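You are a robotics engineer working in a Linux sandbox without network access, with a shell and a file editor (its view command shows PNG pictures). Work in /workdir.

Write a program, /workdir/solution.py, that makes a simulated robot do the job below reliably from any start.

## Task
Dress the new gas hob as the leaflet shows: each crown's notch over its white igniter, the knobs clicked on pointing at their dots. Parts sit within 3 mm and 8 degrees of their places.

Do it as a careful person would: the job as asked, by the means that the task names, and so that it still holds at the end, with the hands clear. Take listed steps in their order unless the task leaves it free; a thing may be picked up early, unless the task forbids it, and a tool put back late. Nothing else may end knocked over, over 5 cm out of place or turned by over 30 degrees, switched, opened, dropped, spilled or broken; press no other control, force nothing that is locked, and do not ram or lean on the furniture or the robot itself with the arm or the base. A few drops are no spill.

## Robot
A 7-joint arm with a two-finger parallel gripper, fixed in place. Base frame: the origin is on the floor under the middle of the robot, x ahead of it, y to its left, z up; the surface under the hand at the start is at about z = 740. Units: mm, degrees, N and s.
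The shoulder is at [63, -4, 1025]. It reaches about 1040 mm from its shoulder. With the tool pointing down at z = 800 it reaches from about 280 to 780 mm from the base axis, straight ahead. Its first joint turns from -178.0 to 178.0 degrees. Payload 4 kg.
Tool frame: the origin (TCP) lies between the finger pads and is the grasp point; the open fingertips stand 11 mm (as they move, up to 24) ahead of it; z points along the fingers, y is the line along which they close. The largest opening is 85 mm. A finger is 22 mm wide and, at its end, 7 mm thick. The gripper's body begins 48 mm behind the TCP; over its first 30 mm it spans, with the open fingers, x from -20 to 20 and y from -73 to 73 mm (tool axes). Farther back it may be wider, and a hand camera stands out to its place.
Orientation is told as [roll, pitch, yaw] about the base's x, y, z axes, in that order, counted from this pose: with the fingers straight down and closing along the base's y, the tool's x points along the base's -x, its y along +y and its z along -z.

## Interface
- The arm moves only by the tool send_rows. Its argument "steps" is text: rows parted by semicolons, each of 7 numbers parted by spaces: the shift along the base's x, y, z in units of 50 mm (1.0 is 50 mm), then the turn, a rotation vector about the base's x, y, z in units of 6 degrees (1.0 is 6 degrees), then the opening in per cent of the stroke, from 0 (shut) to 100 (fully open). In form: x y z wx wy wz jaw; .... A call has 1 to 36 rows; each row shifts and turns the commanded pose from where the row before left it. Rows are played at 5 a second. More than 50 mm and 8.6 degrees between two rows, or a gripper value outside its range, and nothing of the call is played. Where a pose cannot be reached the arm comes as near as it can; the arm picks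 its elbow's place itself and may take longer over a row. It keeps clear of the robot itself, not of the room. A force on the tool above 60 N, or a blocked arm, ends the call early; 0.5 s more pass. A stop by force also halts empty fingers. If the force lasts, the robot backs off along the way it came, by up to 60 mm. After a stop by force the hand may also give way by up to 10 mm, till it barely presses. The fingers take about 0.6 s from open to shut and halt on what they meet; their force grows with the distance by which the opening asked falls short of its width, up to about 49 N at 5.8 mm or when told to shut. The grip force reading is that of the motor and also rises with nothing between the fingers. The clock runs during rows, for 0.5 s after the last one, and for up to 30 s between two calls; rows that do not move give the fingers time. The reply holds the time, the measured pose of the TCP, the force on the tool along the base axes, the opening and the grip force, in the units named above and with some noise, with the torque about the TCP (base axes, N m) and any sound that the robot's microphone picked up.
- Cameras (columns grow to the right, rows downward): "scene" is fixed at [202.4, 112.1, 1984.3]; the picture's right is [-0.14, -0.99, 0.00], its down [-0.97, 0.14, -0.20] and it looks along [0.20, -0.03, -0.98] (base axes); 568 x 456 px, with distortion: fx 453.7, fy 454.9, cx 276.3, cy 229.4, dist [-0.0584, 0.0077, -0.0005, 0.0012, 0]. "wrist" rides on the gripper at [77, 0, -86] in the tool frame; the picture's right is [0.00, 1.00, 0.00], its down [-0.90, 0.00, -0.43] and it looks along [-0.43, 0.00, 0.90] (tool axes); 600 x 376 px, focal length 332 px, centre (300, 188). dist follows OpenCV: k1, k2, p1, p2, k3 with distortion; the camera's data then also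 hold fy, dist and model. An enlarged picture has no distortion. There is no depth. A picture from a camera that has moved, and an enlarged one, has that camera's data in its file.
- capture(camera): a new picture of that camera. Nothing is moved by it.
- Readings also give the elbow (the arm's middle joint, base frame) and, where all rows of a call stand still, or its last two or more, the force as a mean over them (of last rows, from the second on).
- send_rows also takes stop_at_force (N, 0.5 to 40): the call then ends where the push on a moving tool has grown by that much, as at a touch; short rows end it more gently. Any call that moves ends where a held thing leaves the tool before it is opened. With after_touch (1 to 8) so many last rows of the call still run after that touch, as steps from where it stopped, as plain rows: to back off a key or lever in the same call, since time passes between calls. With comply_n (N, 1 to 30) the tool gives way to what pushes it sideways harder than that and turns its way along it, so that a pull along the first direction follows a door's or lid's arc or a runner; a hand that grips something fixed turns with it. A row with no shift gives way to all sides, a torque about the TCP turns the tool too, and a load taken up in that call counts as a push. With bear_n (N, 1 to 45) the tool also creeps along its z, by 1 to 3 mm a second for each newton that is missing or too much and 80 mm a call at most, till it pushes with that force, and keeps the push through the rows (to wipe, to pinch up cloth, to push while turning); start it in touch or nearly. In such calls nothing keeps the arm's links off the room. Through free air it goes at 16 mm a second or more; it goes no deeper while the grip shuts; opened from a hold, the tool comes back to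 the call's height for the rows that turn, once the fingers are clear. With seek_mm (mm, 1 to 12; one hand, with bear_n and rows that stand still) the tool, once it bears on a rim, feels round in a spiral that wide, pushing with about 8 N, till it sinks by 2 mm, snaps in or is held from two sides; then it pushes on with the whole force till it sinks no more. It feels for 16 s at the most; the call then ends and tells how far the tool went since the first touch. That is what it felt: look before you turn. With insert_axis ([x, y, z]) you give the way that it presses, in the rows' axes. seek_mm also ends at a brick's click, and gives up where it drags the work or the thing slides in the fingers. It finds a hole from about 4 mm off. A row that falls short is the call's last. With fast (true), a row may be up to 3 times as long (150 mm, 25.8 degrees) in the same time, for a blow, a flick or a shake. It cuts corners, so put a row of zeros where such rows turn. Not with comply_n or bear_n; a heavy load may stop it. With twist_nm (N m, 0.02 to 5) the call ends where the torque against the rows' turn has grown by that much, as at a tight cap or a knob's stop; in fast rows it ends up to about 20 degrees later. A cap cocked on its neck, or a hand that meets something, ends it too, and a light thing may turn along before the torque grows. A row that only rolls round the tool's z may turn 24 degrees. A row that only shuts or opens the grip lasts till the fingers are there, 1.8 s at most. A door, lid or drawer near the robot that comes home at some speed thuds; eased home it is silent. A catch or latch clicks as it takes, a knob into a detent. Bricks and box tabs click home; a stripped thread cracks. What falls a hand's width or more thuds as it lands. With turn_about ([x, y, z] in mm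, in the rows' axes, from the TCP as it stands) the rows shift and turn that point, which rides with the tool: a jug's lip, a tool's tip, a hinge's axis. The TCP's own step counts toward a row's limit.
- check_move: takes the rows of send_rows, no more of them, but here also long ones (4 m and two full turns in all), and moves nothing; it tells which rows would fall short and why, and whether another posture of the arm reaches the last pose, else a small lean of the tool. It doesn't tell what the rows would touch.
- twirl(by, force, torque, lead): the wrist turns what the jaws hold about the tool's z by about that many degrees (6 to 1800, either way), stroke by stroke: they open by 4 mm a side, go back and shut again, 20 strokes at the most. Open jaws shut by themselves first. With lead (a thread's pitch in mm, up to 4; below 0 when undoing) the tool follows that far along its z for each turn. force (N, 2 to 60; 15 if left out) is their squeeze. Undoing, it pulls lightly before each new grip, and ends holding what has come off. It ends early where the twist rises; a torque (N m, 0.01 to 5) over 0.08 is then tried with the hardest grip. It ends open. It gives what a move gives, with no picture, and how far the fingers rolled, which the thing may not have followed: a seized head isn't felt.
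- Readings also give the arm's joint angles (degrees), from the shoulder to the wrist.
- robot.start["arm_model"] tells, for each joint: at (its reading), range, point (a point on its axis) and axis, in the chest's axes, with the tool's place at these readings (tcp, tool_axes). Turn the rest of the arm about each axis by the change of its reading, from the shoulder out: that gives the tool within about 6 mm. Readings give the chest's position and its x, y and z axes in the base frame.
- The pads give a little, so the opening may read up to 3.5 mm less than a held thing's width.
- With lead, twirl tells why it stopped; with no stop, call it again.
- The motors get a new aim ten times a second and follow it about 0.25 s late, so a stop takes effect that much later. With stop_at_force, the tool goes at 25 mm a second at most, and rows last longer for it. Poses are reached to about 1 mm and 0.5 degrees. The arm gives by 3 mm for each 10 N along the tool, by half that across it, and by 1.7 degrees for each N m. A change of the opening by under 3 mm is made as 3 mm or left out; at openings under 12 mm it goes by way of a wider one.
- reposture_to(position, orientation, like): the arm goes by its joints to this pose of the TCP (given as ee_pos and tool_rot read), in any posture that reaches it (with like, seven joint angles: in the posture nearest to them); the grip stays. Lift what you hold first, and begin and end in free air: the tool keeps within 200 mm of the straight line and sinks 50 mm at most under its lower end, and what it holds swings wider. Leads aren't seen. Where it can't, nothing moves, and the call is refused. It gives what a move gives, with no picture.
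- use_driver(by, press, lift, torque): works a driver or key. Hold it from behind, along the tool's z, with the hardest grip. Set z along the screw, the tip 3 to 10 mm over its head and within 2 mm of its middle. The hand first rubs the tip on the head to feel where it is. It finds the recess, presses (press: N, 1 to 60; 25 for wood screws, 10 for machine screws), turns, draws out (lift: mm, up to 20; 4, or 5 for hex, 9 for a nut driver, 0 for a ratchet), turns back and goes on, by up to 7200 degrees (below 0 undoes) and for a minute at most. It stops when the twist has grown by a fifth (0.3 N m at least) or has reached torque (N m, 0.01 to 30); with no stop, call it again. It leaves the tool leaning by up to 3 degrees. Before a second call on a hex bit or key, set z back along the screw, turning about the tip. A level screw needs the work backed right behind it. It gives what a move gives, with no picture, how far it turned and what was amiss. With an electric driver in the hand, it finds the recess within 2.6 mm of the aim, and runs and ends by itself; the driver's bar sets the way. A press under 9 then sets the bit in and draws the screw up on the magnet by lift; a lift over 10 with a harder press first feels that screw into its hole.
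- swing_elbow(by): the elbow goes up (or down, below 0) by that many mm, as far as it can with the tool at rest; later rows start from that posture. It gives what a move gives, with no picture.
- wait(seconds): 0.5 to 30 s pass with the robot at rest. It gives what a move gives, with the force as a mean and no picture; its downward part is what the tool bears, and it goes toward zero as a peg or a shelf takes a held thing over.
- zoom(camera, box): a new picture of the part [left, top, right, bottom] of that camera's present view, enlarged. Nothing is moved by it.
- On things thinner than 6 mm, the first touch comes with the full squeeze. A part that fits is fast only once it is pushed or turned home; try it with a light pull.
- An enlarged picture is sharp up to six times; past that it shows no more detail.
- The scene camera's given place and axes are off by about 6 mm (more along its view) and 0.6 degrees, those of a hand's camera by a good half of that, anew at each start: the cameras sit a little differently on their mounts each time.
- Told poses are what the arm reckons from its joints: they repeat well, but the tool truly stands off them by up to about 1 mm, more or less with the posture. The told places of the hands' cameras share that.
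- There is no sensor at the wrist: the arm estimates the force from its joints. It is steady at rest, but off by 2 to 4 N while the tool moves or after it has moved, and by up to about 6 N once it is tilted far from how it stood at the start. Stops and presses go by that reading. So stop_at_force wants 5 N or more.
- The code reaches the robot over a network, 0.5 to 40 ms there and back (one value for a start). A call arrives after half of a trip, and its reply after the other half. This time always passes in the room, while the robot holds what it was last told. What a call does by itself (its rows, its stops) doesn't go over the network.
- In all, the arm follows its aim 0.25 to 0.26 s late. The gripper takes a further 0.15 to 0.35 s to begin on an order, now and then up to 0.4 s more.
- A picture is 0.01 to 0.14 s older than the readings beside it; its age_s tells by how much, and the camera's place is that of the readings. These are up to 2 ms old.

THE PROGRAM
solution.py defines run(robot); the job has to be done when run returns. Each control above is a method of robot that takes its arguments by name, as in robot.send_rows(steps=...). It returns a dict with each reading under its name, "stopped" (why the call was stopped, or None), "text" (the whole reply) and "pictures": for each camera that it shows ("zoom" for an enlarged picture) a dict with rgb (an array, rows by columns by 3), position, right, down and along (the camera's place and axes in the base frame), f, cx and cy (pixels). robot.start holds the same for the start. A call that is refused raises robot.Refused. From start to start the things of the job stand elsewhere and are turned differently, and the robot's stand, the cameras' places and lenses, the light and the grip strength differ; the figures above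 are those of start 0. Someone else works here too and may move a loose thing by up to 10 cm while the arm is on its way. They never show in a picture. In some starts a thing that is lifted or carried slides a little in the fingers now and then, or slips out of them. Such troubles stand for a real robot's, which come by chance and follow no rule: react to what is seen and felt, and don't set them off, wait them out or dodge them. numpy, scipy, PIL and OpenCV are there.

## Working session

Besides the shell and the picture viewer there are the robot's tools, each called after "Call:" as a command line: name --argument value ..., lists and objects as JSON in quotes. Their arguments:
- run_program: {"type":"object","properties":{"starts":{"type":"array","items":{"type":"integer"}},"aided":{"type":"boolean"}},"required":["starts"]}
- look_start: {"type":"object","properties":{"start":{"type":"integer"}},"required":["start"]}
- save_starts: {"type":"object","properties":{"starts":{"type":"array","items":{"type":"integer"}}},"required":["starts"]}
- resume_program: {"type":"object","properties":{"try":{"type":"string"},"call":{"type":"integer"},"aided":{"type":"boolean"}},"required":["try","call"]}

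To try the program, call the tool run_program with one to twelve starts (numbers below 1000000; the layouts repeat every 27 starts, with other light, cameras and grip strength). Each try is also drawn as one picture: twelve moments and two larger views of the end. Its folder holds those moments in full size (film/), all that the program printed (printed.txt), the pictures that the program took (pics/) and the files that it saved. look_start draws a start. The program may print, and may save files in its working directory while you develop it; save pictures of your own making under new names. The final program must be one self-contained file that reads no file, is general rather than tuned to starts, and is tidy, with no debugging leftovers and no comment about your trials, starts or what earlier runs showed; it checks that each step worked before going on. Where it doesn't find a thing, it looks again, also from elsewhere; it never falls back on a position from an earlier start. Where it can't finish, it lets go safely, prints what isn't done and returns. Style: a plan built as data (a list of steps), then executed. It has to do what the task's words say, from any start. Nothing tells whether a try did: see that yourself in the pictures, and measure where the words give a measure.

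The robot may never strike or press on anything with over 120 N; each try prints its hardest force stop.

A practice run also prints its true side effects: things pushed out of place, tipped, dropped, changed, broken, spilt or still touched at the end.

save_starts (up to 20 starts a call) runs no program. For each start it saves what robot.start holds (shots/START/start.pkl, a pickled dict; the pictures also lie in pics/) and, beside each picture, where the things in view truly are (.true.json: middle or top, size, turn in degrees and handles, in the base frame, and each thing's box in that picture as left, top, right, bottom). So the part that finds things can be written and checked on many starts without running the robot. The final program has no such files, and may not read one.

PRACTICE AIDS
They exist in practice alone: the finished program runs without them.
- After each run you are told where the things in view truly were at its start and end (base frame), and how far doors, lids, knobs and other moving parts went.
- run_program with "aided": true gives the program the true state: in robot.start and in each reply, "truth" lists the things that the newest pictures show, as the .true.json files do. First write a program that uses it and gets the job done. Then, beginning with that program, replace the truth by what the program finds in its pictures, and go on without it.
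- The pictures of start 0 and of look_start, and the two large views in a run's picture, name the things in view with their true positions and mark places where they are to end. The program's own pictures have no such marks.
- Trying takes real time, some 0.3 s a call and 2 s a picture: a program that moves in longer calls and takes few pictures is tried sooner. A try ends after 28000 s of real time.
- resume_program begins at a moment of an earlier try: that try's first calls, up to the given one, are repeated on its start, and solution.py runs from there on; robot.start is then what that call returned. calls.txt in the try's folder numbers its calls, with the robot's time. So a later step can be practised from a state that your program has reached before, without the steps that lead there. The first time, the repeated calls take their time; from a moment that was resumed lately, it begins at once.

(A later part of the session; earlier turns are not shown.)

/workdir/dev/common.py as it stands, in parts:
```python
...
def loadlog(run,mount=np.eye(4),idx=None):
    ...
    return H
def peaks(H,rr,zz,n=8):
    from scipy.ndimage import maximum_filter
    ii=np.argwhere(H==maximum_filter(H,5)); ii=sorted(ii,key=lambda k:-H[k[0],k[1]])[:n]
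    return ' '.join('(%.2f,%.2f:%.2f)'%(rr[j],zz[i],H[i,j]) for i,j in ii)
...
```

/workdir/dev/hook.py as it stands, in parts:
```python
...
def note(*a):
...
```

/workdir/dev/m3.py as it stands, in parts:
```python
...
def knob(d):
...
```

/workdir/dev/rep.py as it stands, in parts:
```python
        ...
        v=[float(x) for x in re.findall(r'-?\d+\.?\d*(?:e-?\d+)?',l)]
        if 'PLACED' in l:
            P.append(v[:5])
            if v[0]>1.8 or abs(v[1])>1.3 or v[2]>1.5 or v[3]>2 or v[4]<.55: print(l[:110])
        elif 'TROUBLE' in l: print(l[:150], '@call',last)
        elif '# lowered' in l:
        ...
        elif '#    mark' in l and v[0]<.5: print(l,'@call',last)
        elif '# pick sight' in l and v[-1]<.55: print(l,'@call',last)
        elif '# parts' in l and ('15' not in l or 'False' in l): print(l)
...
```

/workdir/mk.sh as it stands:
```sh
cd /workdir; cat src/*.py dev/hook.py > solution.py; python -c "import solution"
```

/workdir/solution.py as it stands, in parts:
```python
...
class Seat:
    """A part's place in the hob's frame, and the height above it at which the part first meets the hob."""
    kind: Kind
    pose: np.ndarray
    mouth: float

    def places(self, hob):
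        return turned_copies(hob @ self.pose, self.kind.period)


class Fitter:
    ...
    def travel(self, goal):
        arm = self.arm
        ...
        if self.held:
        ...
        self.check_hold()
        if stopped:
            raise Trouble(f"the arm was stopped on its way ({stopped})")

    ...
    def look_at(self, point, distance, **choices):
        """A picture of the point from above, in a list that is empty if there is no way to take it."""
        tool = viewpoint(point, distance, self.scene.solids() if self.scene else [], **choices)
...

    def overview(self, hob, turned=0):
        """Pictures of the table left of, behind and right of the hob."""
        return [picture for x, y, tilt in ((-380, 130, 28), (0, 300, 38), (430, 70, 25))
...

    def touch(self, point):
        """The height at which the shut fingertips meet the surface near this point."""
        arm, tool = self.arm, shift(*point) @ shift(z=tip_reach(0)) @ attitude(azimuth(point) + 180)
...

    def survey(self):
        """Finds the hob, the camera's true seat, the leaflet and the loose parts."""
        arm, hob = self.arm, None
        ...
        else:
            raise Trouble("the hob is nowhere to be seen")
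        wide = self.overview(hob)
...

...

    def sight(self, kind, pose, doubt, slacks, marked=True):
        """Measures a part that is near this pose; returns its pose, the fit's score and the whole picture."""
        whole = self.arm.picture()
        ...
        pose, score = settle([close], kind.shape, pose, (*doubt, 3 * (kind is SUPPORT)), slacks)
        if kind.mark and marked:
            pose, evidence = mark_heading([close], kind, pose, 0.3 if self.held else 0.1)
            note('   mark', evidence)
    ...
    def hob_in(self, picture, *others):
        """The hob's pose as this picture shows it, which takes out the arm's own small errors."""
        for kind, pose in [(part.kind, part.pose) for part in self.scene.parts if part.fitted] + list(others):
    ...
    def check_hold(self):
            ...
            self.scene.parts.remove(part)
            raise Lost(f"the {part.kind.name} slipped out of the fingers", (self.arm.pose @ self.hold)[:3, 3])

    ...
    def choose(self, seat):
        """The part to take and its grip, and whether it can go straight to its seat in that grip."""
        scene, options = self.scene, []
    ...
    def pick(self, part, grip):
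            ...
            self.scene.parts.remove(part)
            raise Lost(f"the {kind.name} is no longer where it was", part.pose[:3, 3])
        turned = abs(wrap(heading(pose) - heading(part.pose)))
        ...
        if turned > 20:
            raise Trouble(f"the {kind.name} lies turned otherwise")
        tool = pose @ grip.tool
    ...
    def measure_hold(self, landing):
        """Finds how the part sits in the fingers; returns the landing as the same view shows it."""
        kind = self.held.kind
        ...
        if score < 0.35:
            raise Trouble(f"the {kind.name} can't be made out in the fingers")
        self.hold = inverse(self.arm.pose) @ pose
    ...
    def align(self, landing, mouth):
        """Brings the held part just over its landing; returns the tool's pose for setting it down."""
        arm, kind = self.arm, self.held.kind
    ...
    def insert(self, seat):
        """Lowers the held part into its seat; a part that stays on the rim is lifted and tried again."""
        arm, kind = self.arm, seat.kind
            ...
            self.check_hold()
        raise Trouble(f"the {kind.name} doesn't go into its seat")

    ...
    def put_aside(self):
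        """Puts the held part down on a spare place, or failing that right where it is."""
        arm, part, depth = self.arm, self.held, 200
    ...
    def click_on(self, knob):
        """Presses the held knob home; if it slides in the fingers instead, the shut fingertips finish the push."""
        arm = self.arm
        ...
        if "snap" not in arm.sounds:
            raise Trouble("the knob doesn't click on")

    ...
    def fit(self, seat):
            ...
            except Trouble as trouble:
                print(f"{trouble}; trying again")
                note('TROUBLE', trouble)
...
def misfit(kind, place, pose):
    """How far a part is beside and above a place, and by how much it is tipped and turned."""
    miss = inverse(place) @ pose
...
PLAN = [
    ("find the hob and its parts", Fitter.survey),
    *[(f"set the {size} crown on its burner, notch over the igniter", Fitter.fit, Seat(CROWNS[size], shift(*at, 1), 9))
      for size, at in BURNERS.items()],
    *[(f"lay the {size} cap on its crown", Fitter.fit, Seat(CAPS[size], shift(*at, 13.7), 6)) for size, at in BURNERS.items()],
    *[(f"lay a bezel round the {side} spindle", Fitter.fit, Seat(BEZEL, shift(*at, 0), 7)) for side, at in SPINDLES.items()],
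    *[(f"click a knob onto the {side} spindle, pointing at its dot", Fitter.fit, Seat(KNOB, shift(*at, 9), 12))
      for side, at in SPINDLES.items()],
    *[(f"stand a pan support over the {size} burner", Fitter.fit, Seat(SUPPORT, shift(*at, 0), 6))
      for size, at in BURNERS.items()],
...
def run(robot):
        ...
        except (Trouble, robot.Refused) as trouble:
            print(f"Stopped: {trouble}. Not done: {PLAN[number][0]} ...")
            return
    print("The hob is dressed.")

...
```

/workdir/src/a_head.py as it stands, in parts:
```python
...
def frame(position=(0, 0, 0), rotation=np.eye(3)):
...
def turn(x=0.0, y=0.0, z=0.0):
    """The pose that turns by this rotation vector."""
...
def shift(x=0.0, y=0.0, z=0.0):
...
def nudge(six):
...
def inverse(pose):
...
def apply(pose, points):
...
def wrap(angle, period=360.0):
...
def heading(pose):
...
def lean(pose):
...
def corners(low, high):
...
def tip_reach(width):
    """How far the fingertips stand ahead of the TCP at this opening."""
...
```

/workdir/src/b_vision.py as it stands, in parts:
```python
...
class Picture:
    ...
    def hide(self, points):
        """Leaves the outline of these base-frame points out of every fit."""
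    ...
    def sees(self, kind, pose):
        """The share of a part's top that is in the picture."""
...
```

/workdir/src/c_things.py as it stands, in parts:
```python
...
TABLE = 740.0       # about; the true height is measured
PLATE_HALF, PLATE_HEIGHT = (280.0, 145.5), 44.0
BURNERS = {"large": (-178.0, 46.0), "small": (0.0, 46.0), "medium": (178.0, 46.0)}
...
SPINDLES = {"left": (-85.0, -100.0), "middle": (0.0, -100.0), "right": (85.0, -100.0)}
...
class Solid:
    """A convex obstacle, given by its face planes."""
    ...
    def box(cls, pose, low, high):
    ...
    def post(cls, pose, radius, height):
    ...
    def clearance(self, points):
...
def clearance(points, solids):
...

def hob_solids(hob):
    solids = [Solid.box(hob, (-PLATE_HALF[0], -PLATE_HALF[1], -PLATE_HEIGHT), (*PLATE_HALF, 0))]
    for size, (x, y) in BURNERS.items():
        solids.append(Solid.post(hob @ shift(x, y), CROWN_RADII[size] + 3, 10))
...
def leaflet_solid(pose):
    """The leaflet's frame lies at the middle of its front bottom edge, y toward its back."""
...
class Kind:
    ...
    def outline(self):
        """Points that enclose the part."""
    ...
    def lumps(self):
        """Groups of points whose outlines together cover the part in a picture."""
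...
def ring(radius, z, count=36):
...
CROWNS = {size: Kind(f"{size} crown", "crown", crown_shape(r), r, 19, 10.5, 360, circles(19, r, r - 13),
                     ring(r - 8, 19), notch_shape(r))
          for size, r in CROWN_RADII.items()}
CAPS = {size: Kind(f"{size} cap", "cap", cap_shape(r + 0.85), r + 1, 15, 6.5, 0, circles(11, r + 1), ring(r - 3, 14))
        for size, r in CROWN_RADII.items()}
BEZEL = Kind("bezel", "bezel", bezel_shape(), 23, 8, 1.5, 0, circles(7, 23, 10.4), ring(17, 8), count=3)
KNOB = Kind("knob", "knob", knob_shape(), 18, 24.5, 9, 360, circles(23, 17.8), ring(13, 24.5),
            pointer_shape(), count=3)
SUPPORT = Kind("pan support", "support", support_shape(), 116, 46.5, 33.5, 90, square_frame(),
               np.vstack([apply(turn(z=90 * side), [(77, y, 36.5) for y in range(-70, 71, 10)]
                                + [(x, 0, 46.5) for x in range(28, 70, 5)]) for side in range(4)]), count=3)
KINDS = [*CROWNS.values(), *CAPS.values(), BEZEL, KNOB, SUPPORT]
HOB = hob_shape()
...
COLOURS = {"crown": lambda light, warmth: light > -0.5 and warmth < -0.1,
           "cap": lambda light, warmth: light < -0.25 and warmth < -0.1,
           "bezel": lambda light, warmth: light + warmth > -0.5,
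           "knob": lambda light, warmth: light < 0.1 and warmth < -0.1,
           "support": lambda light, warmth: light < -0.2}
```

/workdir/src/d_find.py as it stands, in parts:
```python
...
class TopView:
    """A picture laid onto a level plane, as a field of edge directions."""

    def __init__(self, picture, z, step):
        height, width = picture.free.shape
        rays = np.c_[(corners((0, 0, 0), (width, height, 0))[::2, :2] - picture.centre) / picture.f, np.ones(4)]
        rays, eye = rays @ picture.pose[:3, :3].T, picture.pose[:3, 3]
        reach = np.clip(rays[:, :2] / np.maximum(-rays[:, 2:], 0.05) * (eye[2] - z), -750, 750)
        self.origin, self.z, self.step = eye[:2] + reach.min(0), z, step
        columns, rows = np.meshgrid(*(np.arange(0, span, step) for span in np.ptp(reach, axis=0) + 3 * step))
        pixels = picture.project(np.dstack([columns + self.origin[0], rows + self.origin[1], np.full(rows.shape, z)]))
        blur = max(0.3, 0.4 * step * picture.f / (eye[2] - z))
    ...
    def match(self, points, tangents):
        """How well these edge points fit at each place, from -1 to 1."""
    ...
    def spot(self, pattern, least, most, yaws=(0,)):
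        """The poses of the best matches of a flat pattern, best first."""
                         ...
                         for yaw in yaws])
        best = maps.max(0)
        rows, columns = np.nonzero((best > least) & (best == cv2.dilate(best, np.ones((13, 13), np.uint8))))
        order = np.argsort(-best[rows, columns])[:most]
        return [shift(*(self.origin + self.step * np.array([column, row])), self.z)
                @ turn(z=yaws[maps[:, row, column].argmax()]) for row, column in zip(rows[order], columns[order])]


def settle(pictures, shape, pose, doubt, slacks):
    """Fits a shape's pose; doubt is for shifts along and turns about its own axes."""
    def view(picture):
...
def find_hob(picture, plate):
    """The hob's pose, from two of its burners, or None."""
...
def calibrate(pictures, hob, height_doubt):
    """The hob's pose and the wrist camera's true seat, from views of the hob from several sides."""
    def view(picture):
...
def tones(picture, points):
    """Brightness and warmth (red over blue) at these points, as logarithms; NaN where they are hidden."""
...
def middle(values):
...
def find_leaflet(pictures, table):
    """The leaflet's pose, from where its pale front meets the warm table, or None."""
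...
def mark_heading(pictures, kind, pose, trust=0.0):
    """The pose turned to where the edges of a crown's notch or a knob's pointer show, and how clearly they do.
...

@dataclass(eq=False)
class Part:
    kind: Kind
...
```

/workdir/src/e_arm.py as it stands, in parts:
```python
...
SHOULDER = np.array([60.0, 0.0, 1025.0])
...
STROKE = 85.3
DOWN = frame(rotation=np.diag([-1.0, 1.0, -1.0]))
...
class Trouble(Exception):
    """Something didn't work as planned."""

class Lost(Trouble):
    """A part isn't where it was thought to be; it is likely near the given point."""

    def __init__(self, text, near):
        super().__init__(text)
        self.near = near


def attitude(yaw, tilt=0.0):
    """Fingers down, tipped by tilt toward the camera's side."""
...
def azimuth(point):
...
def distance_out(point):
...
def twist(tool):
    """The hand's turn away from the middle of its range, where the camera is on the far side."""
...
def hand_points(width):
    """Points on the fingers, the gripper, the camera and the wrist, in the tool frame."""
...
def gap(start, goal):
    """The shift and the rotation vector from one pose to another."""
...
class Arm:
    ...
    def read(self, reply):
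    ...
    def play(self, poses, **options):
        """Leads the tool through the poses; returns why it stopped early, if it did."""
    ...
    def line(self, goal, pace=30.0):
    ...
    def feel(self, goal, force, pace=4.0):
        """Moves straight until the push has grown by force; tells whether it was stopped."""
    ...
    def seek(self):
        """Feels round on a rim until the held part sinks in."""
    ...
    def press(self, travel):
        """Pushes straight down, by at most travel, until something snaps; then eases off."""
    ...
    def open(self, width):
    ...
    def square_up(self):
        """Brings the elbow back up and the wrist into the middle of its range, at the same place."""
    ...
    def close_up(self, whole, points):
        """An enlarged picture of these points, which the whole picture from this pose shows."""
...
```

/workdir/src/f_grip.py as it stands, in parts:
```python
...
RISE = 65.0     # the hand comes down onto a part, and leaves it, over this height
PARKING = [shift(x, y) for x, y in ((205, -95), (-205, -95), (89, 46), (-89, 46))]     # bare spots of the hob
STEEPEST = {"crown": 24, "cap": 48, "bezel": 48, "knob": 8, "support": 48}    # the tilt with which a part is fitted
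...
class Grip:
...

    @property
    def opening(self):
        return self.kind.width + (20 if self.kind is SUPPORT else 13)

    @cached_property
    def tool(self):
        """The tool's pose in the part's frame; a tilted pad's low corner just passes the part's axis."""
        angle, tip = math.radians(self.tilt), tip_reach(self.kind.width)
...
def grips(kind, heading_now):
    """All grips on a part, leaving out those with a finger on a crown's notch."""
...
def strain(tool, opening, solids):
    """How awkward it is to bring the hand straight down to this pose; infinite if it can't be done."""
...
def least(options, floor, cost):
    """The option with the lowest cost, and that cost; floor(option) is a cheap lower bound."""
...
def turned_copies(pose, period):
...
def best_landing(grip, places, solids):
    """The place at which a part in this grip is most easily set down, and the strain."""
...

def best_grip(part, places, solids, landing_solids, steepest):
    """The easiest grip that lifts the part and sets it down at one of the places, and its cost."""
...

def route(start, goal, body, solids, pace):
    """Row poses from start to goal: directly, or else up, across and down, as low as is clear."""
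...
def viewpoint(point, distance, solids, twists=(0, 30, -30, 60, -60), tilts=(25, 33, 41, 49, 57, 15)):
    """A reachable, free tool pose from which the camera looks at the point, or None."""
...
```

```bash
cd /workdir && cp -r src src_v015 && python - <<'E'
import re
p='src/d_find.py'; s=open(p).read()

s=s.replace('''    """A picture laid onto a level plane, as a field of edge directions."""

    def __init__(self, picture, z, step):
        height, width = picture.free.shape
        rays = np.c_[(corners((0, 0, 0), (width, height, 0))[::2, :2] - picture.centre) / picture.f, np.ones(4)]
        rays, eye = rays @ picture.pose[:3, :3].T, picture.pose[:3, 3]
        reach = np.clip(rays[:, :2] / np.maximum(-rays[:, 2:], 0.05) * (eye[2] - z), -750, 750)
        self.origin, self.z, self.step = eye[:2] + reach.min(0), z, step
        columns, rows = np.meshgrid(*(np.arange(0, span, step) for span in np.ptp(reach, axis=0) + 3 * step))
''','''    """A picture laid onto a level plane, or a window of it, as a field of edge directions."""

    def __init__(self, picture, z, step, window=None):
        eye = picture.pose[:3, 3]
        if window is None:
            height, width = picture.free.shape
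            rays = np.c_[(corners((0, 0, 0), (width, height, 0))[::2, :2] - picture.centre) / picture.f, np.ones(4)]
            rays = rays @ picture.pose[:3, :3].T
            window = eye[:2] + np.clip(rays[:, :2] / np.maximum(-rays[:, 2:], 0.05) * (eye[2] - z), -750, 750)
        self.origin, self.z, self.step = window.min(0), z, step
        columns, rows = np.meshgrid(*(np.arange(0, span, step) for span in np.ptp(window, axis=0) + 3 * step))
''')

i=s.index('@dataclass(eq=False)\nclass Part:')
s=s[:i]+'''def leaning_guesses(pictures, kind, near, table):
    """Poses near the given one, at any height and lean, at which all pictures show the kind's top; best first."""
    large, top = kind is SUPPORT, kind.pattern.points[0, 2]
    step, leans = (3, {0: 1, 6: 8, 12: 12, 19: 12}) if large else (1.6, {0: 1, 11: 8, 22: 12, 33: 16, 45: 16})
    window = near[:2, 3] + np.outer([-1, 1], [110 + kind.radius] * 2)
    rays = [picture.pose[:3, 3] - [*near[:2, 3], table + 30] for picture in pictures]
    levels = [[TopView(picture, z, step, window) for picture in pictures] for z in table + top + np.arange(0, 86, 5)]
    attitudes = [turn(*(tilt * axis)) @ turn(z=heading(near) + yaw) @ shift(z=-top)
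                 for tilt, count in leans.items() for axis in ring(1, 0, count)
                 for yaw in (range(-20, 21, 4) if large else (0,))]
    guesses = []
    for pose in attitudes:
        edges = apply(pose, kind.pattern.points), kind.pattern.tangents @ pose[:3, :3].T
        flattened = [[values - np.outer(values[:, 2], ray / ray[2]) for values in edges] for ray in rays]
        for views in levels:
            score = sum(cv2.dilate(view.match(*flat), np.ones((3, 3), np.uint8)) for view, flat in zip(views, flattened))
            for row, column in peaks(score, 0.15 * len(views), 3):
                guesses.append((score[row, column], views[0].place(row, column) @ pose))
    return [pose for _, pose in sorted(guesses, key=lambda guess: -guess[0])]


def apart(first, second):
    return float(np.linalg.norm((first - second)[:3, 3]))


@dataclass(eq=False)
class Part:
    kind: Kind
    pose: np.ndarray
    belief: float = 1.0
    fitted: bool = False

    def overlaps(self, other):
        reach = sum(min(part.kind.radius, 60) for part in (self, other))
        return np.linalg.norm((self.pose - other.pose)[:2, 3]) < 0.8 * reach


class Scene:
    """What is known of the worktop: the hob, the leaflet and the parts."""

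    def __init__(self, hob, pictures):
        self.hob, self.table, self.parts = hob, hob @ shift(z=-PLATE_HEIGHT), []
        self.leaflet = find_leaflet(pictures, self.table)
        self.body = Solid.box(hob, (-PLATE_HALF[0], -PLATE_HALF[1], -PLATE_HEIGHT), (*PLATE_HALF, 0))
        self.ground = [self.body, Solid(self.table, [(0, 0, 1)], [0])]
        band = apply(self.table, [(x, y, 0) for x in range(-440, 441, 20) for y in (215, 245, 275)])
        self.tone = [middle(values) for values in np.hstack([tones(picture, band) for picture in pictures])]

    def solids(self, without=None, on_hob=False):
        """What the hand has to keep off; the hob's body is left out for work on its plate."""
        solids = hob_fittings(self.hob) + [Solid.post(shift(*SHOULDER[:2]), 70, SHOULDER[2] + 60)]
        solids += [] if on_hob else [self.body]
        solids += [] if self.leaflet is None else [leaflet_solid(self.leaflet)]
        return solids + [solid for part in self.parts if part is not without for solid in part.kind.solids(part.pose)]

    def over_hob(self, pose):
        return bool((abs((inverse(self.hob) @ pose)[:2, 3]) < PLATE_HALF).all())

    def level_under(self, pose):
        return (self.hob if self.over_hob(pose) else self.table)[2, 3]

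    def lies_flat(self, pose):
        return lean(pose) < 4 and abs(pose[2, 3] - self.level_under(pose)) < 3

    def known(self, kind):
        """The likeliest parts of this kind, no more than there are."""
        parts = [part for part in self.parts if part.kind is kind]
        return sorted(parts, key=lambda part: (not part.fitted, -part.belief))[:kind.count]

    def loose(self, kind):
        return [part for part in self.known(kind) if not part.fitted]

    def looks_like(self, pictures, kind, pose):
        light, warmth = np.hstack([tones(picture, apply(pose, kind.face)) for picture in pictures])
        return COLOURS[kind.family](middle(light) - self.tone[0], middle(warmth) - self.tone[1])

    def on_worktop(self, pictures, kind, pose):
        """Whether the hob or the table's wood surrounds this place."""
        around = [pose @ shift(*point) for point in ring(min(kind.radius + 12, 60), 0)]
        points = np.array([place[:3, 3] for place in around if not self.over_hob(place)]).reshape(-1, 3)
        warmth = np.hstack([tones(picture, points)[1] for picture in pictures])
        return self.over_hob(pose) or (warmth > self.tone[1] - 0.2).sum() > 0.5 * np.isfinite(warmth).sum()

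    def examine(self, pictures, kind, pose, leaning=False):
        """The part of this kind that lies near the pose, or None."""
        pictures = [picture for picture in pictures if picture.sees(kind, pose) > 0.45]
        if not pictures or not self.looks_like(pictures, kind, pose):
            return None
        doubt = (4, 4, 4 * leaning, 6 * leaning, 6 * leaning, 3 * (kind is SUPPORT))
        pose, belief = settle(pictures, kind.shape, pose, doubt, (3, 1.5, 0.8))
        if belief < (0.55 if kind is SUPPORT else 0.42):
            return None
        if kind.mark:
            pose, evidence = mark_heading(pictures, kind, pose)
            belief = belief + 0.3 if evidence > 0.3 else 0
        return Part(kind, pose, belief) if belief and self.on_worktop(pictures, kind, pose) else None

    def guesses(self, picture, kind, level):
        """Poses at which something with this kind's outline seems to stand on the table or the hob."""
        z, large = kind.pattern.points[0, 2], kind is SUPPORT
        top = TopView(picture, level[2, 3] + z, 3 if large else 1.6)
        for pose in top.spot(kind.pattern, 0.2, 8, range(0, 90, 3) if large else (0,)):
            pose = pose @ shift(z=-z)
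            sight = np.linspace(pose[:3, 3], picture.pose[:3, 3], 20)
            hidden = self.leaflet is not None and leaflet_solid(self.leaflet).clearance(sight) < 0
            burner = min(apart(pose, self.hob @ shift(*at)) for at in BURNERS.values()) < 15
            if self.over_hob(pose) == (level is self.hob) and not hidden and not burner:
                yield pose

    def scan(self, pictures, on_hob=()):
        """Brings the parts that lie flat up to date; the kinds in on_hob are also sought on the hob's plate."""
        found = []
        for kind, level in [(kind, self.table) for kind in KINDS] + [(kind, self.hob) for kind in on_hob]:
            if sum(part.fitted for part in self.known(kind)) == kind.count:
                continue
            tried = []
            for picture in pictures:
                for pose in self.guesses(picture, kind, level):
                    if all(apart(pose, other) > 5 for other in tried):
                        tried.append(pose)
            found += filter(None, (self.examine(pictures, kind, pose) for pose in tried))
        earlier = [part for part in self.parts if not part.fitted and self.lies_flat(part.pose)]
        self.parts = [part for part in self.parts if part not in earlier]
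        for part in earlier:
            part.belief *= 0.5 if any(picture.sees(part.kind, part.pose) > 0.45 for picture in pictures) else 1
        flat = [part for part in self.parts if part.fitted]
        for part in sorted(found + earlier, key=lambda part: -part.belief):
            if (part.belief > 0.15 and not any(part.overlaps(other) for other in flat if other.kind is not SUPPORT
                                               or part.kind is SUPPORT or part in found)
                    and all(apart(part.pose, other.pose) > 20 for other in self.parts)):
                flat.append(part)
                self.parts.append(part)
        return [part for part in found if part in self.parts]

    def trace(self, pictures, kind, near):
        """Adds a part that has come to rest near this pose, also if it leans on something."""
        def possible(pose):
            centre = pose @ shift(z=kind.height / 2)
            return (clearance(apply(pose, kind.outline()), self.ground) > -(4 + kind.height / 5)
                    and all(apart(centre, part.pose @ shift(z=part.kind.height / 2)) > 9 for part in self.parts))
        tried = []
        for pose in leaning_guesses(pictures, kind, near, self.table[2, 3]):
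            if len(tried) < 16 and all(apart(pose, other) > 6 for other in tried) and possible(pose):
                tried.append(pose)
        found = filter(None, (self.examine(pictures, kind, pose, leaning=True) for pose in tried))
        part = max((part for part in found if possible(part.pose)), key=lambda part: part.belief, default=None)
        if part:
            note('traced', kind.name, part.pose[:3, 3], heading(part.pose), lean(part.pose), part.belief)
            if self.lies_flat(part.pose):
                part.pose = shift(*part.pose[:2, 3], self.level_under(part.pose)) @ turn(z=heading(part.pose))
            self.parts.append(part)
'''
s=s.replace('''        best = maps.max(0)
        rows, columns = np.nonzero((best > least) & (best == cv2.dilate(best, np.ones((13, 13), np.uint8))))
        order = np.argsort(-best[rows, columns])[:most]
        return [shift(*(self.origin + self.step * np.array([column, row])), self.z)
                @ turn(z=yaws[maps[:, row, column].argmax()]) for row, column in zip(rows[order], columns[order])]
''','''        return [self.place(row, column) @ turn(z=yaws[maps[:, row, column].argmax()])
                for row, column in peaks(maps.max(0), least, most)]

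    def place(self, row, column):
        return shift(*(self.origin + self.step * np.array([column, row])), self.z)


def peaks(score, least, most):
    """Row and column of the highest local maxima, best first."""
    cells = np.argwhere((score > least) & (score == cv2.dilate(score, np.ones((13, 13), np.uint8))))
    return cells[np.argsort(-score[tuple(cells.T)])[:most]]
''')
open(p,'w').write(s)

p='src/c_things.py'; s=open(p).read()
s=s.replace('''def hob_solids(hob):
    solids = [Solid.box(hob, (-PLATE_HALF[0], -PLATE_HALF[1], -PLATE_HEIGHT), (*PLATE_HALF, 0))]
''','''def hob_fittings(hob):
    """The burner rings, igniters and spindles."""
    solids = []
''')
open(p,'w').write(s)

p='src/e_arm.py'; s=open(p).read()
s=s.replace('''class Lost(Trouble):
    """A part isn't where it was thought to be; it is likely near the given point."""

    def __init__(self, text, near):
        super().__init__(text)
        self.near = near


''','')
open(p,'w').write(s)
E
sed -i 's/^def peaks(H/def peaks_(H/' dev/common.py
```

```text
(no output)
```

```bash
cd /workdir && python - <<'E'
p='src/d_find.py'; s=open(p).read()
a=s.index("        flat = [part for part in self.parts if part.fitted]\n"); b=s.index("        return [part for part in found if part in self.parts]")
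s=s[:a]+'''        for part in sorted(found + earlier, key=lambda part: -part.belief):
            if part.belief > 0.15 and not any(part.overlaps(other) for other in self.parts):
                self.parts.append(part)
'''+s[b:]
s=s.replace('''        reach = sum(min(part.kind.radius, 60) for part in (self, other))
        return np.linalg.norm((self.pose - other.pose)[:2, 3]) < 0.8 * reach
''','''        x, y, z = (self.pose - other.pose)[:3, 3]
        return abs(z) < 25 and math.hypot(x, y) < 0.8 * sum(min(part.kind.radius, 60) for part in (self, other))
''')
open(p,'w').write(s)

p='src/f_grip.py'; s=open(p).read()
a=s.index('def best_grip('); b=s.index('def route(')
s=s[:a]+'''def best_grip(scene, part, places, steepest):
    """The easiest grip that lifts the part and sets it down at one of the places, and its cost."""
    around = scene.solids(part, on_hob=scene.over_hob(part.pose))
    landing = scene.solids(part, on_hob=True)

    def floor(grip):
        tool = part.pose @ grip.tool
        return grip.handicap + abs(twist(tool)) / 12 + 60 * abs(tool[2, 1])

    def cost(grip):
        tool = part.pose @ grip.tool
        if clearance(apply(tool, hand_points(grip.opening)), scene.ground) < -1:
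            return math.inf
        lifting = floor(grip) + strain(tool, grip.opening, around) - abs(twist(tool)) / 12
        return lifting + (lifting < math.inf and best_landing(grip, places, landing)[1])
    return least([grip for grip in grips(part.kind, heading(part.pose)) if grip.tilt <= steepest], floor, cost)


'''+s[b:]
s=s.replace('''    @cached_property
    def tool(self):''','''    @property
    def handicap(self):
        """The cost of a tilted hand, and of a finger that hides a crown's notch."""
        return self.tilt / 2 + (self.kind.family == "crown") * max(0, 60 - abs(wrap(self.yaw, 180))) / 3

    @cached_property
    def tool(self):''')
open(p,'w').write(s)
E
cat > src/g_job.py <<'E'


# ---------------------------------------------------------------- the job

ATTEMPTS = 8        # for each step of the plan


@dataclass(eq=False)
class Seat:
    """A part's place in the hob's frame, and the height above it at which the part first meets the hob."""
    kind: Kind
    pose: np.ndarray
    mouth: float
    part: Part = None

    def places(self, hob):
        return turned_copies(hob @ self.pose, self.kind.period)


def misfit(kind, place, pose):
    """How far a part is beside and above a place, and by how much it is tipped and turned."""
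    miss = inverse(place) @ pose
    return np.hypot(*miss[:2, 3]), miss[2, 3], lean(miss), abs(heading(miss)) if kind.period else 0.0


class Fitter:
    def __init__(self, robot):
        self.arm, self.scene = Arm(robot), None
        self.held, self.grip = None, None
        self.hold = None        # the held part's pose in the tool frame
        self.seats = []         # those that should be filled by now
        self.vacated = []       # radius and pose of the parts that have been taken off the table
        self.mislaid = []       # parts that are no longer at their last known pose

    # ---- moving and looking

    def travel(self, goal):
        arm = self.arm
        body = hand_points(max(arm.width, arm.jaw * STROKE / 100))
        if self.held:
            body = np.vstack([body, apply(self.hold, self.held.kind.outline())])
        solids = self.scene.solids(self.held) if self.scene else []
        stopped = arm.play(route(arm.pose, goal, body, solids, 30 if self.held else 46))
        self.check_hold()
        if stopped:
            raise Trouble(f"the arm was stopped on its way ({stopped})")

    def rise(self, height=RISE):
        self.arm.line(shift(z=height) @ self.arm.pose, 20)

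    def face(self, point, distance, **choices):
        """Brings the camera over the point; tells whether there is a way to."""
        tool = viewpoint(point, distance, self.scene.solids() if self.scene else [], **choices)
        if tool is not None:
            self.arm.jaw = 100.0
            self.travel(tool)
            self.arm.square_up()
        return tool is not None

    def look_at(self, point, distance, **choices):
        """A picture of the point from above, in a list that is empty if there is no way to take it."""
        return [self.arm.picture()] if self.face(point, distance, **choices) else []

    def look_round(self, point, distance):
        """Pictures of the point from three sides."""
        return [picture for twists in ((-85, -55, -30), (0,), (85, 55, 30))
                for picture in self.look_at(point, distance, twists=twists, tilts=(10, 0, 25, 33, 41, 49, 57))]

    def overview(self, hob, turned=0):
        """Pictures of the table left of, behind and right of the hob."""
        return [picture for x, y, tilt in ((-380, 130, 28), (0, 300, 38), (430, 70, 25))
                for picture in self.look_at(apply(hob, (x, y, -PLATE_HEIGHT)), 600, twists=(turned, 0),
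                                            tilts=(tilt, 36, 44, 52))]

    def touch(self, point):
        """The height at which the shut fingertips meet the surface near this point."""
        arm, tool = self.arm, shift(*point) @ shift(z=tip_reach(0)) @ attitude(azimuth(point) + 180)
        arm.jaw = 0.0
        self.travel(shift(z=RISE) @ tool)
        arm.line(shift(z=18) @ tool)
        touched = arm.feel(shift(z=-12) @ tool, 7, 2.0)
        height = arm.pose[2, 3] - tip_reach(0) - 0.3
        self.rise(120)
        return height if touched else None

    def locate_hob(self):
        for out, swing in itertools.product((480, 600), (0, 35, -35, 70, -70, 105, -105)):
            for picture in self.look_at(apply(shift(*SHOULDER[:2]) @ turn(z=swing), (out, 0, TABLE)), 600):
                hob = find_hob(picture, TABLE + PLATE_HEIGHT)
                if hob is not None:
                    yield hob

    def survey(self):
        """Finds the hob, the camera's true seat, the leaflet and the loose parts."""
        arm = self.arm
        self.rise(max(0.0, 1120 - arm.pose[2, 3]))
        arm.square_up()
        for hob in self.locate_hob():
            wide = self.overview(hob)
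            near = self.look_round(apply(hob, (0, 20, 0)), 350)
            hob, mount, score = calibrate(wide + near, hob, 10)
            if score > 0.4:
                break
        else:
            raise Trouble("the hob is nowhere to be seen")
        height = self.touch(apply(hob, (89, 46, 0)))
        if height is not None and abs(height - hob[2, 3]) < 4:
            hob, mount, _ = calibrate(wide + near, shift(z=height - hob[2, 3]) @ hob, 0.05)
        note('hob', hob[:3, 3], heading(hob), 'touch', height, 'mount', mount[:3, 3], score)
        arm.mount = mount
        for picture in wide:
            picture.pose = picture.told @ mount
        self.scene = Scene(hob, wide)
        self.scene.scan(wide)
        note('parts', len(self.scene.parts), 'leaflet', self.scene.leaflet is not None)

    def search(self, kind):
        """Looks over the table and the hob, from other sides too, until no part of this kind is missing."""
        scene = self.scene
        for turned in (0, 50, -50):
            if len(scene.known(kind)) < kind.count:
                note('search', kind.name)
                scene.scan(self.overview(scene.hob, turned) + self.look_at(scene.hob[:3, 3], 480), [kind])

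    def sight(self, kind, pose, doubt, slacks):
        """Measures a part that is near this pose; returns its pose, the fit's score and the whole picture."""
        whole = self.arm.picture()
        close = self.arm.close_up(whole, apply(pose, kind.outline() * [1.25, 1.25, 1]))
        pose, score = settle([close], kind.shape, pose, (*doubt, 3 * (kind is SUPPORT)), slacks)
        if kind.mark:
            pose, evidence = mark_heading([close], kind, pose, 0.3 if self.held else 0.1)
            note('   mark', evidence)
            pose, _ = settle([close], kind.mark, pose, (0, 0, 0, 0, 0, 2), (0.5, 0.25))
            score *= evidence > 0.3
        return pose, score, whole

    def hob_in(self, picture, *others):
        """The hob's pose as this picture shows it, which takes out the arm's own small errors."""
        for kind, pose in [(part.kind, part.pose) for part in self.scene.parts if part.fitted] + list(others):
            for lump in kind.lumps():
                picture.hide(apply(pose, lump))
        below = frame(picture.tool[:3, 3] * [1, 1, 0] + [0, 0, self.scene.hob[2, 3]])

        def place(x):
            return inverse(picture.pose) @ below @ nudge([*x[:3], 0, 0, x[3]]) @ inverse(below) @ self.scene.hob
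        x, score, count = fit([(picture, HOB, place)], (0.8, 0.8, 0.3, 0.15), (1.2, 0.7, 0.4))
        note('   hob_in', x, score, count)
        return picture.pose @ place(x) if score > 0.4 and count > 40 else self.scene.hob

    # ---- taking a part

    def mislay(self, part, how):
        """Notes that a part has to be found again, and returns the trouble to raise."""
        self.scene.parts = [other for other in self.scene.parts if other is not part]
        self.mislaid.append(part)
        return Trouble(f"the {part.kind.name} {how}")

    def check_hold(self):
        if self.held and self.arm.width < self.held.kind.width - 4.5:
            part, self.held = self.held, None
            part.pose = self.arm.pose @ self.hold
            note('slip', part.pose[:3, 3])
            raise self.mislay(part, "slipped out of the fingers")

    def spare_places(self, part, handy=False):
        """Free places for a part: on the hob's bare plate, or where a part of its size has lain.

        Handy ones are elsewhere than it lies now, and within easy reach.
        """
        scene, kind = self.scene, part.kind
        places = [pose for radius, pose in self.vacated if radius > kind.radius - 15]
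        places += [] if kind is SUPPORT else [scene.hob @ place for place in PARKING]
        if handy:
            places = [place for place in places
                      if 300 < distance_out(place[:3, 3]) < 640 and apart(place, part.pose) > 40]
        return [copy for place in places for copy in turned_copies(place, kind is SUPPORT and 90)
                if clearance(apply(place, kind.outline()), scene.solids(part, scene.over_hob(place))) > 5]

    def choose(self, seat, parts):
        """The part to take and its grip, and whether it can go straight to its seat in that grip."""
        scene, options = self.scene, []
        for part in parts:
            untidy = scene.over_hob(part.pose) or not scene.lies_flat(part.pose)
            grip, cost = best_grip(scene, part, seat.places(scene.hob), STEEPEST[seat.kind.family])
            options.append((cost - 1000 * untidy, part, grip, True))
            if grip is None:
                grip, cost = best_grip(scene, part, self.spare_places(part, handy=True), 90)
                options.append((cost - 1000 * untidy + 100, part, grip, False))
        cost, *choice = min(options, key=lambda option: option[0], default=[math.inf])
        if cost == math.inf:
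            raise Trouble(f"no {seat.kind.name} is to be seen where it can be gripped")
        note('choose', seat.kind.name, choice[0].pose[:3, 3], heading(choice[0].pose), choice[1].yaw, choice[1].tilt, choice[2], cost)
        return choice

    def confirm(self, part):
        """Looks at a loose part and its neighbours; returns those of its kind that are there."""
        scene = self.scene
        found = [other for picture in self.look_at(part.pose[:3, 3], 300)
                 for other in scene.scan([picture], [part.kind] * scene.over_hob(part.pose))]
        if not scene.lies_flat(part.pose):
            return [part]
        found = [other for other in found if other.kind is part.kind and other.overlaps(part)]
        if not found:
            raise self.mislay(part, "is no longer where it was")
        return found

    def pick(self, part, grip):
        arm, kind, flat = self.arm, part.kind, self.scene.lies_flat(part.pose)
        arm.jaw = 100 * grip.opening / STROKE
        self.travel(shift(z=RISE) @ part.pose @ grip.tool)
        doubt = (3, 3, 0.5, 0, 0) if flat else (3, 3, 1, 1, 1)
        pose, score, _ = self.sight(kind, part.pose, doubt, (3, 1.5, 0.8, 0.4))
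        note('pick sight', pose[:3, 3], heading(pose), score)
        if score < 0.4 or apart(pose, part.pose) > 8:
            raise self.mislay(part, "is no longer where it was")
        turned = abs(wrap(heading(pose) - heading(part.pose)))
        part.pose = pose
        if turned > 20:
            raise Trouble(f"the {kind.name} lies turned otherwise")
        tool = pose @ grip.tool
        arm.line(shift(z=kind.height - kind.hold_above + 16) @ tool)
        if arm.feel(tool, 8):
            if arm.pose[2, 3] - tool[2, 3] > 3:
                raise self.mislay(part, "is in the way of the fingers, or something else is")
            arm.line(shift(z=0.7) @ arm.pose)
        arm.open(0)
        note('gripped', arm.width, gap(arm.pose, tool))
        if abs(arm.width + 1 - kind.width) > 3:
            arm.open(grip.opening)
            raise self.mislay(part, "wasn't between the fingers")
        self.held, self.grip, self.hold, arm.sounds = part, grip, inverse(arm.pose) @ pose, ""
        self.hold[1, 3] = 0.0
        if flat and not self.scene.over_hob(pose):
            self.vacated.append((kind.radius, pose))
        self.rise(50)
        self.check_hold()

    # ---- setting it down

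    def measure_hold(self, landing):
        """Finds how the part sits in the fingers; returns the landing as the same view shows it."""
        kind = self.held.kind
        for doubt, slacks in ((2, (3, 1.5, 0.8, 0.4, 0.25)), (8, (8, 5, 3, 1.5, 0.8, 0.4))):
            pose, score, whole = self.sight(kind, self.arm.pose @ self.hold, [doubt] * 5, slacks)
            note('   hold', gap(self.arm.pose @ self.hold, pose), score)
            if score > 0.5:
                break
        if score < 0.35:
            self.arm.play([self.arm.pose])
            self.check_hold()
            raise Trouble(f"the {kind.name} can't be made out in the fingers")
        self.hold = inverse(self.arm.pose) @ pose
        return self.hob_in(whole, (kind, pose)) @ inverse(self.scene.hob) @ landing

    def align(self, landing, mouth):
        """Brings the held part just over its landing; returns the tool's pose for setting it down."""
        arm, kind = self.arm, self.held.kind
        for _ in range(4):
            seen = self.measure_hold(landing)
            aside, above, tipped, turned = misfit(kind, seen, arm.pose @ self.hold)
            note('   miss', aside, above, tipped, turned)
            if aside < 0.7 and above < mouth + 8 and tipped < 1.2 and turned < 0.6:
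                break
            arm.line(shift(z=mouth + 5) @ seen @ inverse(self.hold), 10)
            self.check_hold()
        return seen @ inverse(self.hold)

    def insert(self, seat):
        """Lowers the held part into its seat; a part that stays on the rim is lifted and tried again."""
        arm, scene, kind = self.arm, self.scene, seat.kind
        landing, _ = best_landing(self.grip, seat.places(scene.hob), scene.solids(self.held, on_hob=True))
        self.travel(shift(z=seat.mouth + 22) @ landing @ inverse(self.hold))
        for trial in range(4):
            arm.feel(shift(z=-6) @ self.align(landing, seat.mouth), 12, 3)
            if trial % 2:
                arm.seek()
            self.check_hold()
            aside, above, tipped, turned = misfit(kind, self.measure_hold(landing), arm.pose @ self.hold)
            note('lowered', aside, above, tipped, turned, arm.state['force'], arm.sounds)
            sunk = above + 0.8 * kind.radius * math.radians(tipped) < seat.mouth - 2
            tips_down = scene.body.clearance(apply(arm.pose, hand_points(arm.width))) < 1
            if turned < 3.5 and (sunk and aside < 2.2 or tips_down and aside < 1.2):
                self.held.pose = landing
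                return
            self.rise(seat.mouth + 8)
            self.check_hold()
        raise Trouble(f"the {kind.name} doesn't go into its seat")

    def let_go(self):
        part, self.held = self.held, None
        self.arm.open(part.kind.width + 13)
        self.rise()

    def put_aside(self, handy=False):
        """Puts the held part down on a spare place, or failing that right where it is."""
        arm, part = self.arm, self.held
        landing, _ = best_landing(self.grip, self.spare_places(part, handy), self.scene.solids(part, on_hob=True))
        if landing is not None:
            self.travel(shift(z=20) @ landing @ inverse(self.hold))
        arm.feel(shift(z=-200 if landing is None else -35) @ arm.pose, 8)
        self.check_hold()
        part.pose = arm.pose @ self.hold if landing is None else landing
        self.let_go()

    def click_on(self, knob):
        """Presses the held knob home; if it slides in the fingers instead, the shut fingertips finish the push."""
        arm = self.arm
        arm.press(3.5)
        self.let_go()
        if "snap" not in arm.sounds:
            top = shift(*knob.pose[:3, 3]) @ shift(z=KNOB.height + tip_reach(0)) @ attitude(heading(arm.pose @ DOWN))
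            arm.open(0)
            arm.line(shift(z=12) @ top)
            arm.feel(shift(z=-5) @ top, 8, 2)
            arm.press(6)
            arm.jaw = 100.0
            self.rise()
        if "snap" not in arm.sounds:
            raise Trouble("the knob doesn't click on")

    def inspect(self, part):
        """Looks at a part in its seat, from where the hand is, and raises the trouble if it doesn't sit well."""
        pose, score, whole = self.sight(part.kind, part.pose, [2] * 5, (3, 1.5, 0.8, 0.4))
        seen = self.hob_in(whole, (part.kind, pose)) @ inverse(self.scene.hob) @ part.pose
        aside, above, tipped, turned = misfit(part.kind, seen, pose)
        note('PLACED' if not part.fitted else 'REVIEWED', part.kind.name, aside, above, tipped, turned, score, self.arm.sounds)
        return score > 0.35 and aside < 2.8 and above < 3.5 and tipped < 3.5 and turned < 7

    def sits_well(self, part):
        """Looks at a part in its seat; a doubt has to be borne out from another side."""
        return self.inspect(part) or any(self.face(part.pose[:3, 3], 220, twists=twists) and self.inspect(part)
                                         for twists in ((60, 30, 0), (-60, -30)))

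    # ---- the steps

    def fill(self, seat):
        """Brings a part into the seat, by way of a spare place if it needs a new grip."""
        scene, kind = self.scene, seat.kind
        self.search(kind)
        part, _, _ = self.choose(seat, scene.loose(kind))
        part, grip, direct = self.choose(seat, self.confirm(part))
        self.pick(part, grip)
        if not direct:
            self.put_aside(handy=True)
            return
        self.insert(seat)
        if kind is KNOB:
            self.click_on(part)
        else:
            self.let_go()
        if not self.sits_well(part):
            raise self.mislay(part, "doesn't sit well")
        part.fitted, seat.part = True, part

    def review(self, near=None):
        """Checks the fitted parts that show, or those near a pose; a part that is out of its seat is due again."""
        for seat in reversed(self.seats):
            part = seat.part
            if part is None or near is not None and apart(part.pose, near) > 200:
                continue
            covered = any(other is not part and other.kind is not SUPPORT and other.overlaps(part)
                          and other.pose[2, 3] > part.pose[2, 3] for other in self.scene.parts)
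            if not covered and self.face(part.pose[:3, 3], 220) and not self.sits_well(part):
                part.fitted, seat.part = False, None
                print(self.mislay(part, "is out of its seat"))

    def recover(self):
        """Frees the hand, finds the mislaid parts, and checks what they may have fallen on."""
        if self.held:
            self.put_aside()
        while self.mislaid:
            part = self.mislaid.pop()
            x, y = part.pose[:2, 3]
            pictures = self.look_round((x, y, self.scene.level_under(part.pose)), 420 if part.kind is SUPPORT else 320)
            if pictures:
                self.scene.scan(pictures)
                if len(self.scene.known(part.kind)) < part.kind.count:
                    self.scene.trace(pictures, part.kind, part.pose)
            self.review(part.pose)

    def fit(self, *seats):
        """Fills these seats, and before them any earlier one that has come empty."""
        self.seats += seats
        setbacks = 0
        while empty := [seat for seat in self.seats if seat.part is None]:
            if setbacks > ATTEMPTS:
                raise Trouble(f"the {empty[0].kind.name} isn't in place after {ATTEMPTS} attempts")
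            try:
                if self.held or self.mislaid:
                    self.recover()
                else:
                    setbacks += 1
                    self.fill(empty[0])
            except (Trouble, self.arm.robot.Refused) as trouble:
                print(f"{trouble}; trying again")
                note('TROUBLE', trouble)
                setbacks += 0.25
                self.rise(40)

    def check_all(self):
        self.review()
        self.fit()

    def withdraw(self):
        """Sets down anything still held and lifts the hand clear."""
        try:
            if self.held:
                self.put_aside()
            if self.scene:
                self.face(self.scene.hob[:3, 3], 450)
        except (Trouble, self.arm.robot.Refused):
            if self.held:
                self.arm.feel(shift(z=-200) @ self.arm.pose, 8)
                self.let_go()
            self.rise()


def make_plan():
    """The steps in the leaflet's order: what each is for, its action and the action's arguments."""
    burners, spindles = BURNERS.items(), SPINDLES.items()
    seats = [
        *[(f"set the {size} crown on its burner, notch over the igniter", Seat(CROWNS[size], shift(*at, 1), 9))
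          for size, at in burners],
        *[(f"lay the {size} cap on its crown", Seat(CAPS[size], shift(*at, 13.7), 6)) for size, at in burners],
        *[(f"lay a bezel round the {side} spindle", Seat(BEZEL, shift(*at, 0), 7)) for side, at in spindles],
        *[(f"click a knob onto the {side} spindle, pointing at its dot", Seat(KNOB, shift(*at, 9), 12))
          for side, at in spindles],
        *[(f"stand a pan support over the {size} burner", Seat(SUPPORT, shift(*at, 0), 6)) for size, at in burners],
    ]
    return [("find the hob and its parts", Fitter.survey, ()),
            *[(text, Fitter.fit, (seat,)) for text, seat in seats],
            ("check the finished hob", Fitter.check_all, ())]


def run(robot):
    fitter, plan = Fitter(robot), make_plan()
    for number, (_, action, arguments) in enumerate(plan):
        try:
            action(fitter, *arguments)
        except (Trouble, robot.Refused) as trouble:
            print(f"Stopped: {trouble}. Not done:")
            for later, (text, _, seats) in enumerate(plan):
                if later >= number or any(seat.part is None for seat in seats):
                    print(f"- {text}")
            break
    else:
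        print("The hob is dressed.")
    fitter.withdraw()
E
sh mk.sh; cd dev; python m13.py 014 015_start5
```

```text
014_start8 15 weakest [(0.66, np.float64(1.0), 'small cap'), (0.68, np.float64(0.94), 'pan support')] least warm [(0.79, np.float64(0.88), 'pan support'), (0.75, np.float64(0.9), 'pan support')] 
    bad [('medium cap', array([ 573., -491.]), 0.44, np.float64(1.0), ''), ('bezel', array([ 613., -366.]), 0.47, np.float64(0.98), '')]
015_start5 15 weakest [(0.63, np.float64(1.0), 'bezel'), (0.63, np.float64(1.0), 'large cap')] least warm [(0.69, np.float64(0.83), 'pan support'), (0.85, np.float64(0.94), 'small crown')] 
    bad [('bezel', array([ 569., -373.]), 0.43, np.float64(0.94), '')]
```

```bash
cd /workdir && python - <<'E'
p='src/g_job.py'; s=open(p).read()
a=s.index('    def fill(self, seat):'); b=s.index('        self.insert(seat)\n')
s=s[:a]+'''    def take(self, seat):
        """Picks up a part for the seat, by way of a spare place if it needs a new grip."""
        self.search(seat.kind)
        for _ in range(3):
            part, _, _ = self.choose(seat, self.scene.loose(seat.kind))
            part, grip, direct = self.choose(seat, self.confirm(part))
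            self.pick(part, grip)
            if direct:
                return part
            self.put_aside(handy=True)
        raise Trouble(f"no grip brings the {seat.kind.name} to its seat")

    def fill(self, seat):
        part = self.take(seat)
'''+s[b:]
s=s.replace('''        if kind is KNOB:
            self.click_on(part)''','''        if seat.kind is KNOB:
            self.click_on(part)''')
a=s.index('    def recover(self):'); b=s.index('    def check_all(self):')
s=s[:a]+'''    def recover(self):
        """Frees the hand, finds the mislaid parts, and checks what they may have fallen on."""
        scene = self.scene
        if self.held:
            self.put_aside()
        while self.mislaid:
            part = self.mislaid.pop()
            kind, (x, y) = part.kind, part.pose[:2, 3]
            if len(scene.known(kind)) < kind.count:
                pictures = self.look_round((x, y, scene.level_under(part.pose)), 420 if kind is SUPPORT else 320)
                if pictures:
                    scene.trace(pictures, kind, part.pose)
                    scene.scan(pictures)
            self.review(part.pose)

    def fit(self, *seats):
        """Fills these seats, and before them any earlier one that has come empty."""
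        self.seats += seats
        for _ in range(ATTEMPTS):
            try:
                self.recover()
                for seat in self.seats:
                    if seat.part is None:
                        self.fill(seat)
                return
            except (Trouble, self.arm.robot.Refused) as trouble:
                print(f"{trouble}; trying again")
                note('TROUBLE', trouble)
                self.rise(40)
        raise Trouble(f"the step hasn't worked in {ATTEMPTS} attempts")

'''+s[b:]
open(p,'w').write(s)
E
sh mk.sh; cd dev; cat > m14.py <<'E'
from common import *
C=pickle.load(open('calc.pkl','rb'))
for r,(hob,m) in C.items():
    tr=open(f'/workdir/runs/{r}/trace.txt').read().split('\n'); out=[]
    for i,l in enumerate(tr):
        if 'PLACED' in l and 'crown' in l:
            size=l.split()[2]; k=[x for x in tr[:i] if ' zoom ' in x][-1].split()[-1]
            p=loadlog(r,m,idx=[int(k)])[0]; kind=CROWNS[size]; pose=hob@shift(*BURNERS[size],1)
            q,sc=settle([p],kind.shape,pose,(2,2,2,2,2,0),(3,1.5,.8,.4))
            q2,ev=mark_heading([p],kind,q,0.1); q3,_=settle([p],kind.mark,q2,(0,0,0,0,0,2),(.5,.25))
            out.append((round(sc,2),round(float(ev),2),round(wrap(heading(q3)-heading(hob)),1)))
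    print(r,out)
E
python m14.py
```

```text
013_start0 [(0.75, 0.59, -0.3), (0.79, 0.24, 0.3), (0.86, 1.0, -0.0)]
014_start8 [(0.78, 1.01, -0.1), (0.81, 1.08, 0.1), (0.82, 1.1, -0.1)]
015_start1 [(0.77, 0.45, 0.3), (0.72, 0.27, 4.6), (0.76, 0.4, -0.0)]
015_start2 [(0.78, 0.65, -0.1), (0.77, 0.34, -9.2), (0.86, 0.64, -0.1)]
015_start3 [(0.74, 0.63, -0.1), (0.7, 0.18, -66.4), (0.81, 1.1, 0.1)]
015_start4 [(0.81, 0.9, 0.4), (0.83, 0.83, -0.2), (0.81, 0.75, 0.5)]
015_start5 [(0.77, 0.63, 0.2), (0.8, 0.72, 0.0), (0.76, 1.03, -0.1)]
015_start6 [(0.81, 0.87, 0.1), (0.82, 1.1, 0.1), (0.85, 0.64, 0.2)]
```

```bash
cd /workdir && python - <<'E'
p='src/g_job.py'; s=open(p).read()
s=s.replace("def sight(self, kind, pose, doubt, slacks):","def sight(self, kind, pose, doubt, slacks, marked=True):")
s=s.replace("        if kind.mark:\n            pose, evidence = mark_heading([close]","        if kind.mark and marked:\n            pose, evidence = mark_heading([close]")
s=s.replace("self.sight(part.kind, part.pose, [2] * 5, (3, 1.5, 0.8, 0.4))","self.sight(part.kind, part.pose, [2] * 5, (3, 1.5, 0.8, 0.4), marked=part.kind is KNOB)")
s=s.replace('''"""Looks at a part in its seat, from where the hand is, and raises the trouble if it doesn't sit well."""''','''"""Whether a part sits well in its seat, as seen from where the hand is."""''')
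open(p,'w').write(s)
p='dev/rep.py'; s=open(p).read()
s=s.replace("if 'PLACED' in l:\n            P.append(v[:5])","if 'PLACED' in l or 'REVIEWED' in l:\n            P+=[v[:5]]*('PLACED' in l)")
s=s.replace("elif 'TROUBLE' in l:","elif 'TROUBLE' in l or '# traced' in l or '# slip' in l or '# search' in l or '# INJ' in l:")
open(p,'w').write(s)
E
sh mk.sh; cd dev; cat > m15.py <<'E'
from common import *
import time
C=pickle.load(open('calc.pkl','rb')); r='015_start5'; hob,m=C[r]
P=loadlog(r,m,idx=range(1,7)); S=Scene(hob,P[:3]); S.scan(P[:3])
for kind in (BEZEL,SUPPORT,KNOB,CROWNS['small']):
    q=S.loose(kind)[0]; S.parts.remove(q); pics=[p for p in P if p.sees(kind,q.pose)>.5]
    note=print; t=time.time(); S.trace(pics,kind,shift(20,10,50)@q.pose); print(len(pics),q.pose[:3,3],time.time()-t)
    t=time.time(); print(best_grip(S,S.parts[-1],turned_copies(hob@shift(0,46,1),kind.period),48)[1],time.time()-t)
E
python m15.py
```

```text
Traceback (most recent call last):
  File "/workdir/dev/m15.py", line 7, in <module>
    note=print; t=time.time(); S.trace(pics,kind,shift(20,10,50)@q.pose); print(len(pics),q.pose[:3,3],time.time()-t)
                               ~~~~~~~^^^^^^^^^^^^^^^^^^^^^^^^^^^^^^^^^^
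  File "/workdir/src/d_find.py", line 287, in trace
    note('traced', kind.name, part.pose[:3, 3], heading(part.pose), lean(part.pose), part.belief)
    ^^^^
NameError: name 'note' is not defined. Did you mean: 'None'?
```

```bash
cd /workdir/dev; echo "def note(*a): print('   #',*[np.round(x,2).tolist() if isinstance(x,(np.ndarray,float,tuple)) else x for x in a])" >> common.py; python m15.py
```

```text
   # traced bezel [638.42, -219.34, 741.25] 0.0 1.37 0.69
3 [ 638.9  -219.08  739.84] 8.19849705696106
34.907626213698 7.583388090133667
   # traced pan support [393.35, 473.6, 736.85] 51.7 1.49 0.78
1 [394.9  472.77 739.84] 20.34748935699463
0.6499352037620244 0.009681463241577148
   # traced knob [638.23, -291.47, 740.87] 72.31 3.34 0.96
2 [ 638.85 -292.27  739.84] 4.838477849960327
62.68220214664177 1.0444960594177246
   # traced small crown [568.45, -373.54, 740.62] 84.12 1.38 0.99
2 [ 567.91 -373.43  739.84] 5.064584732055664
45.776375016143426 0.5345175266265869
```

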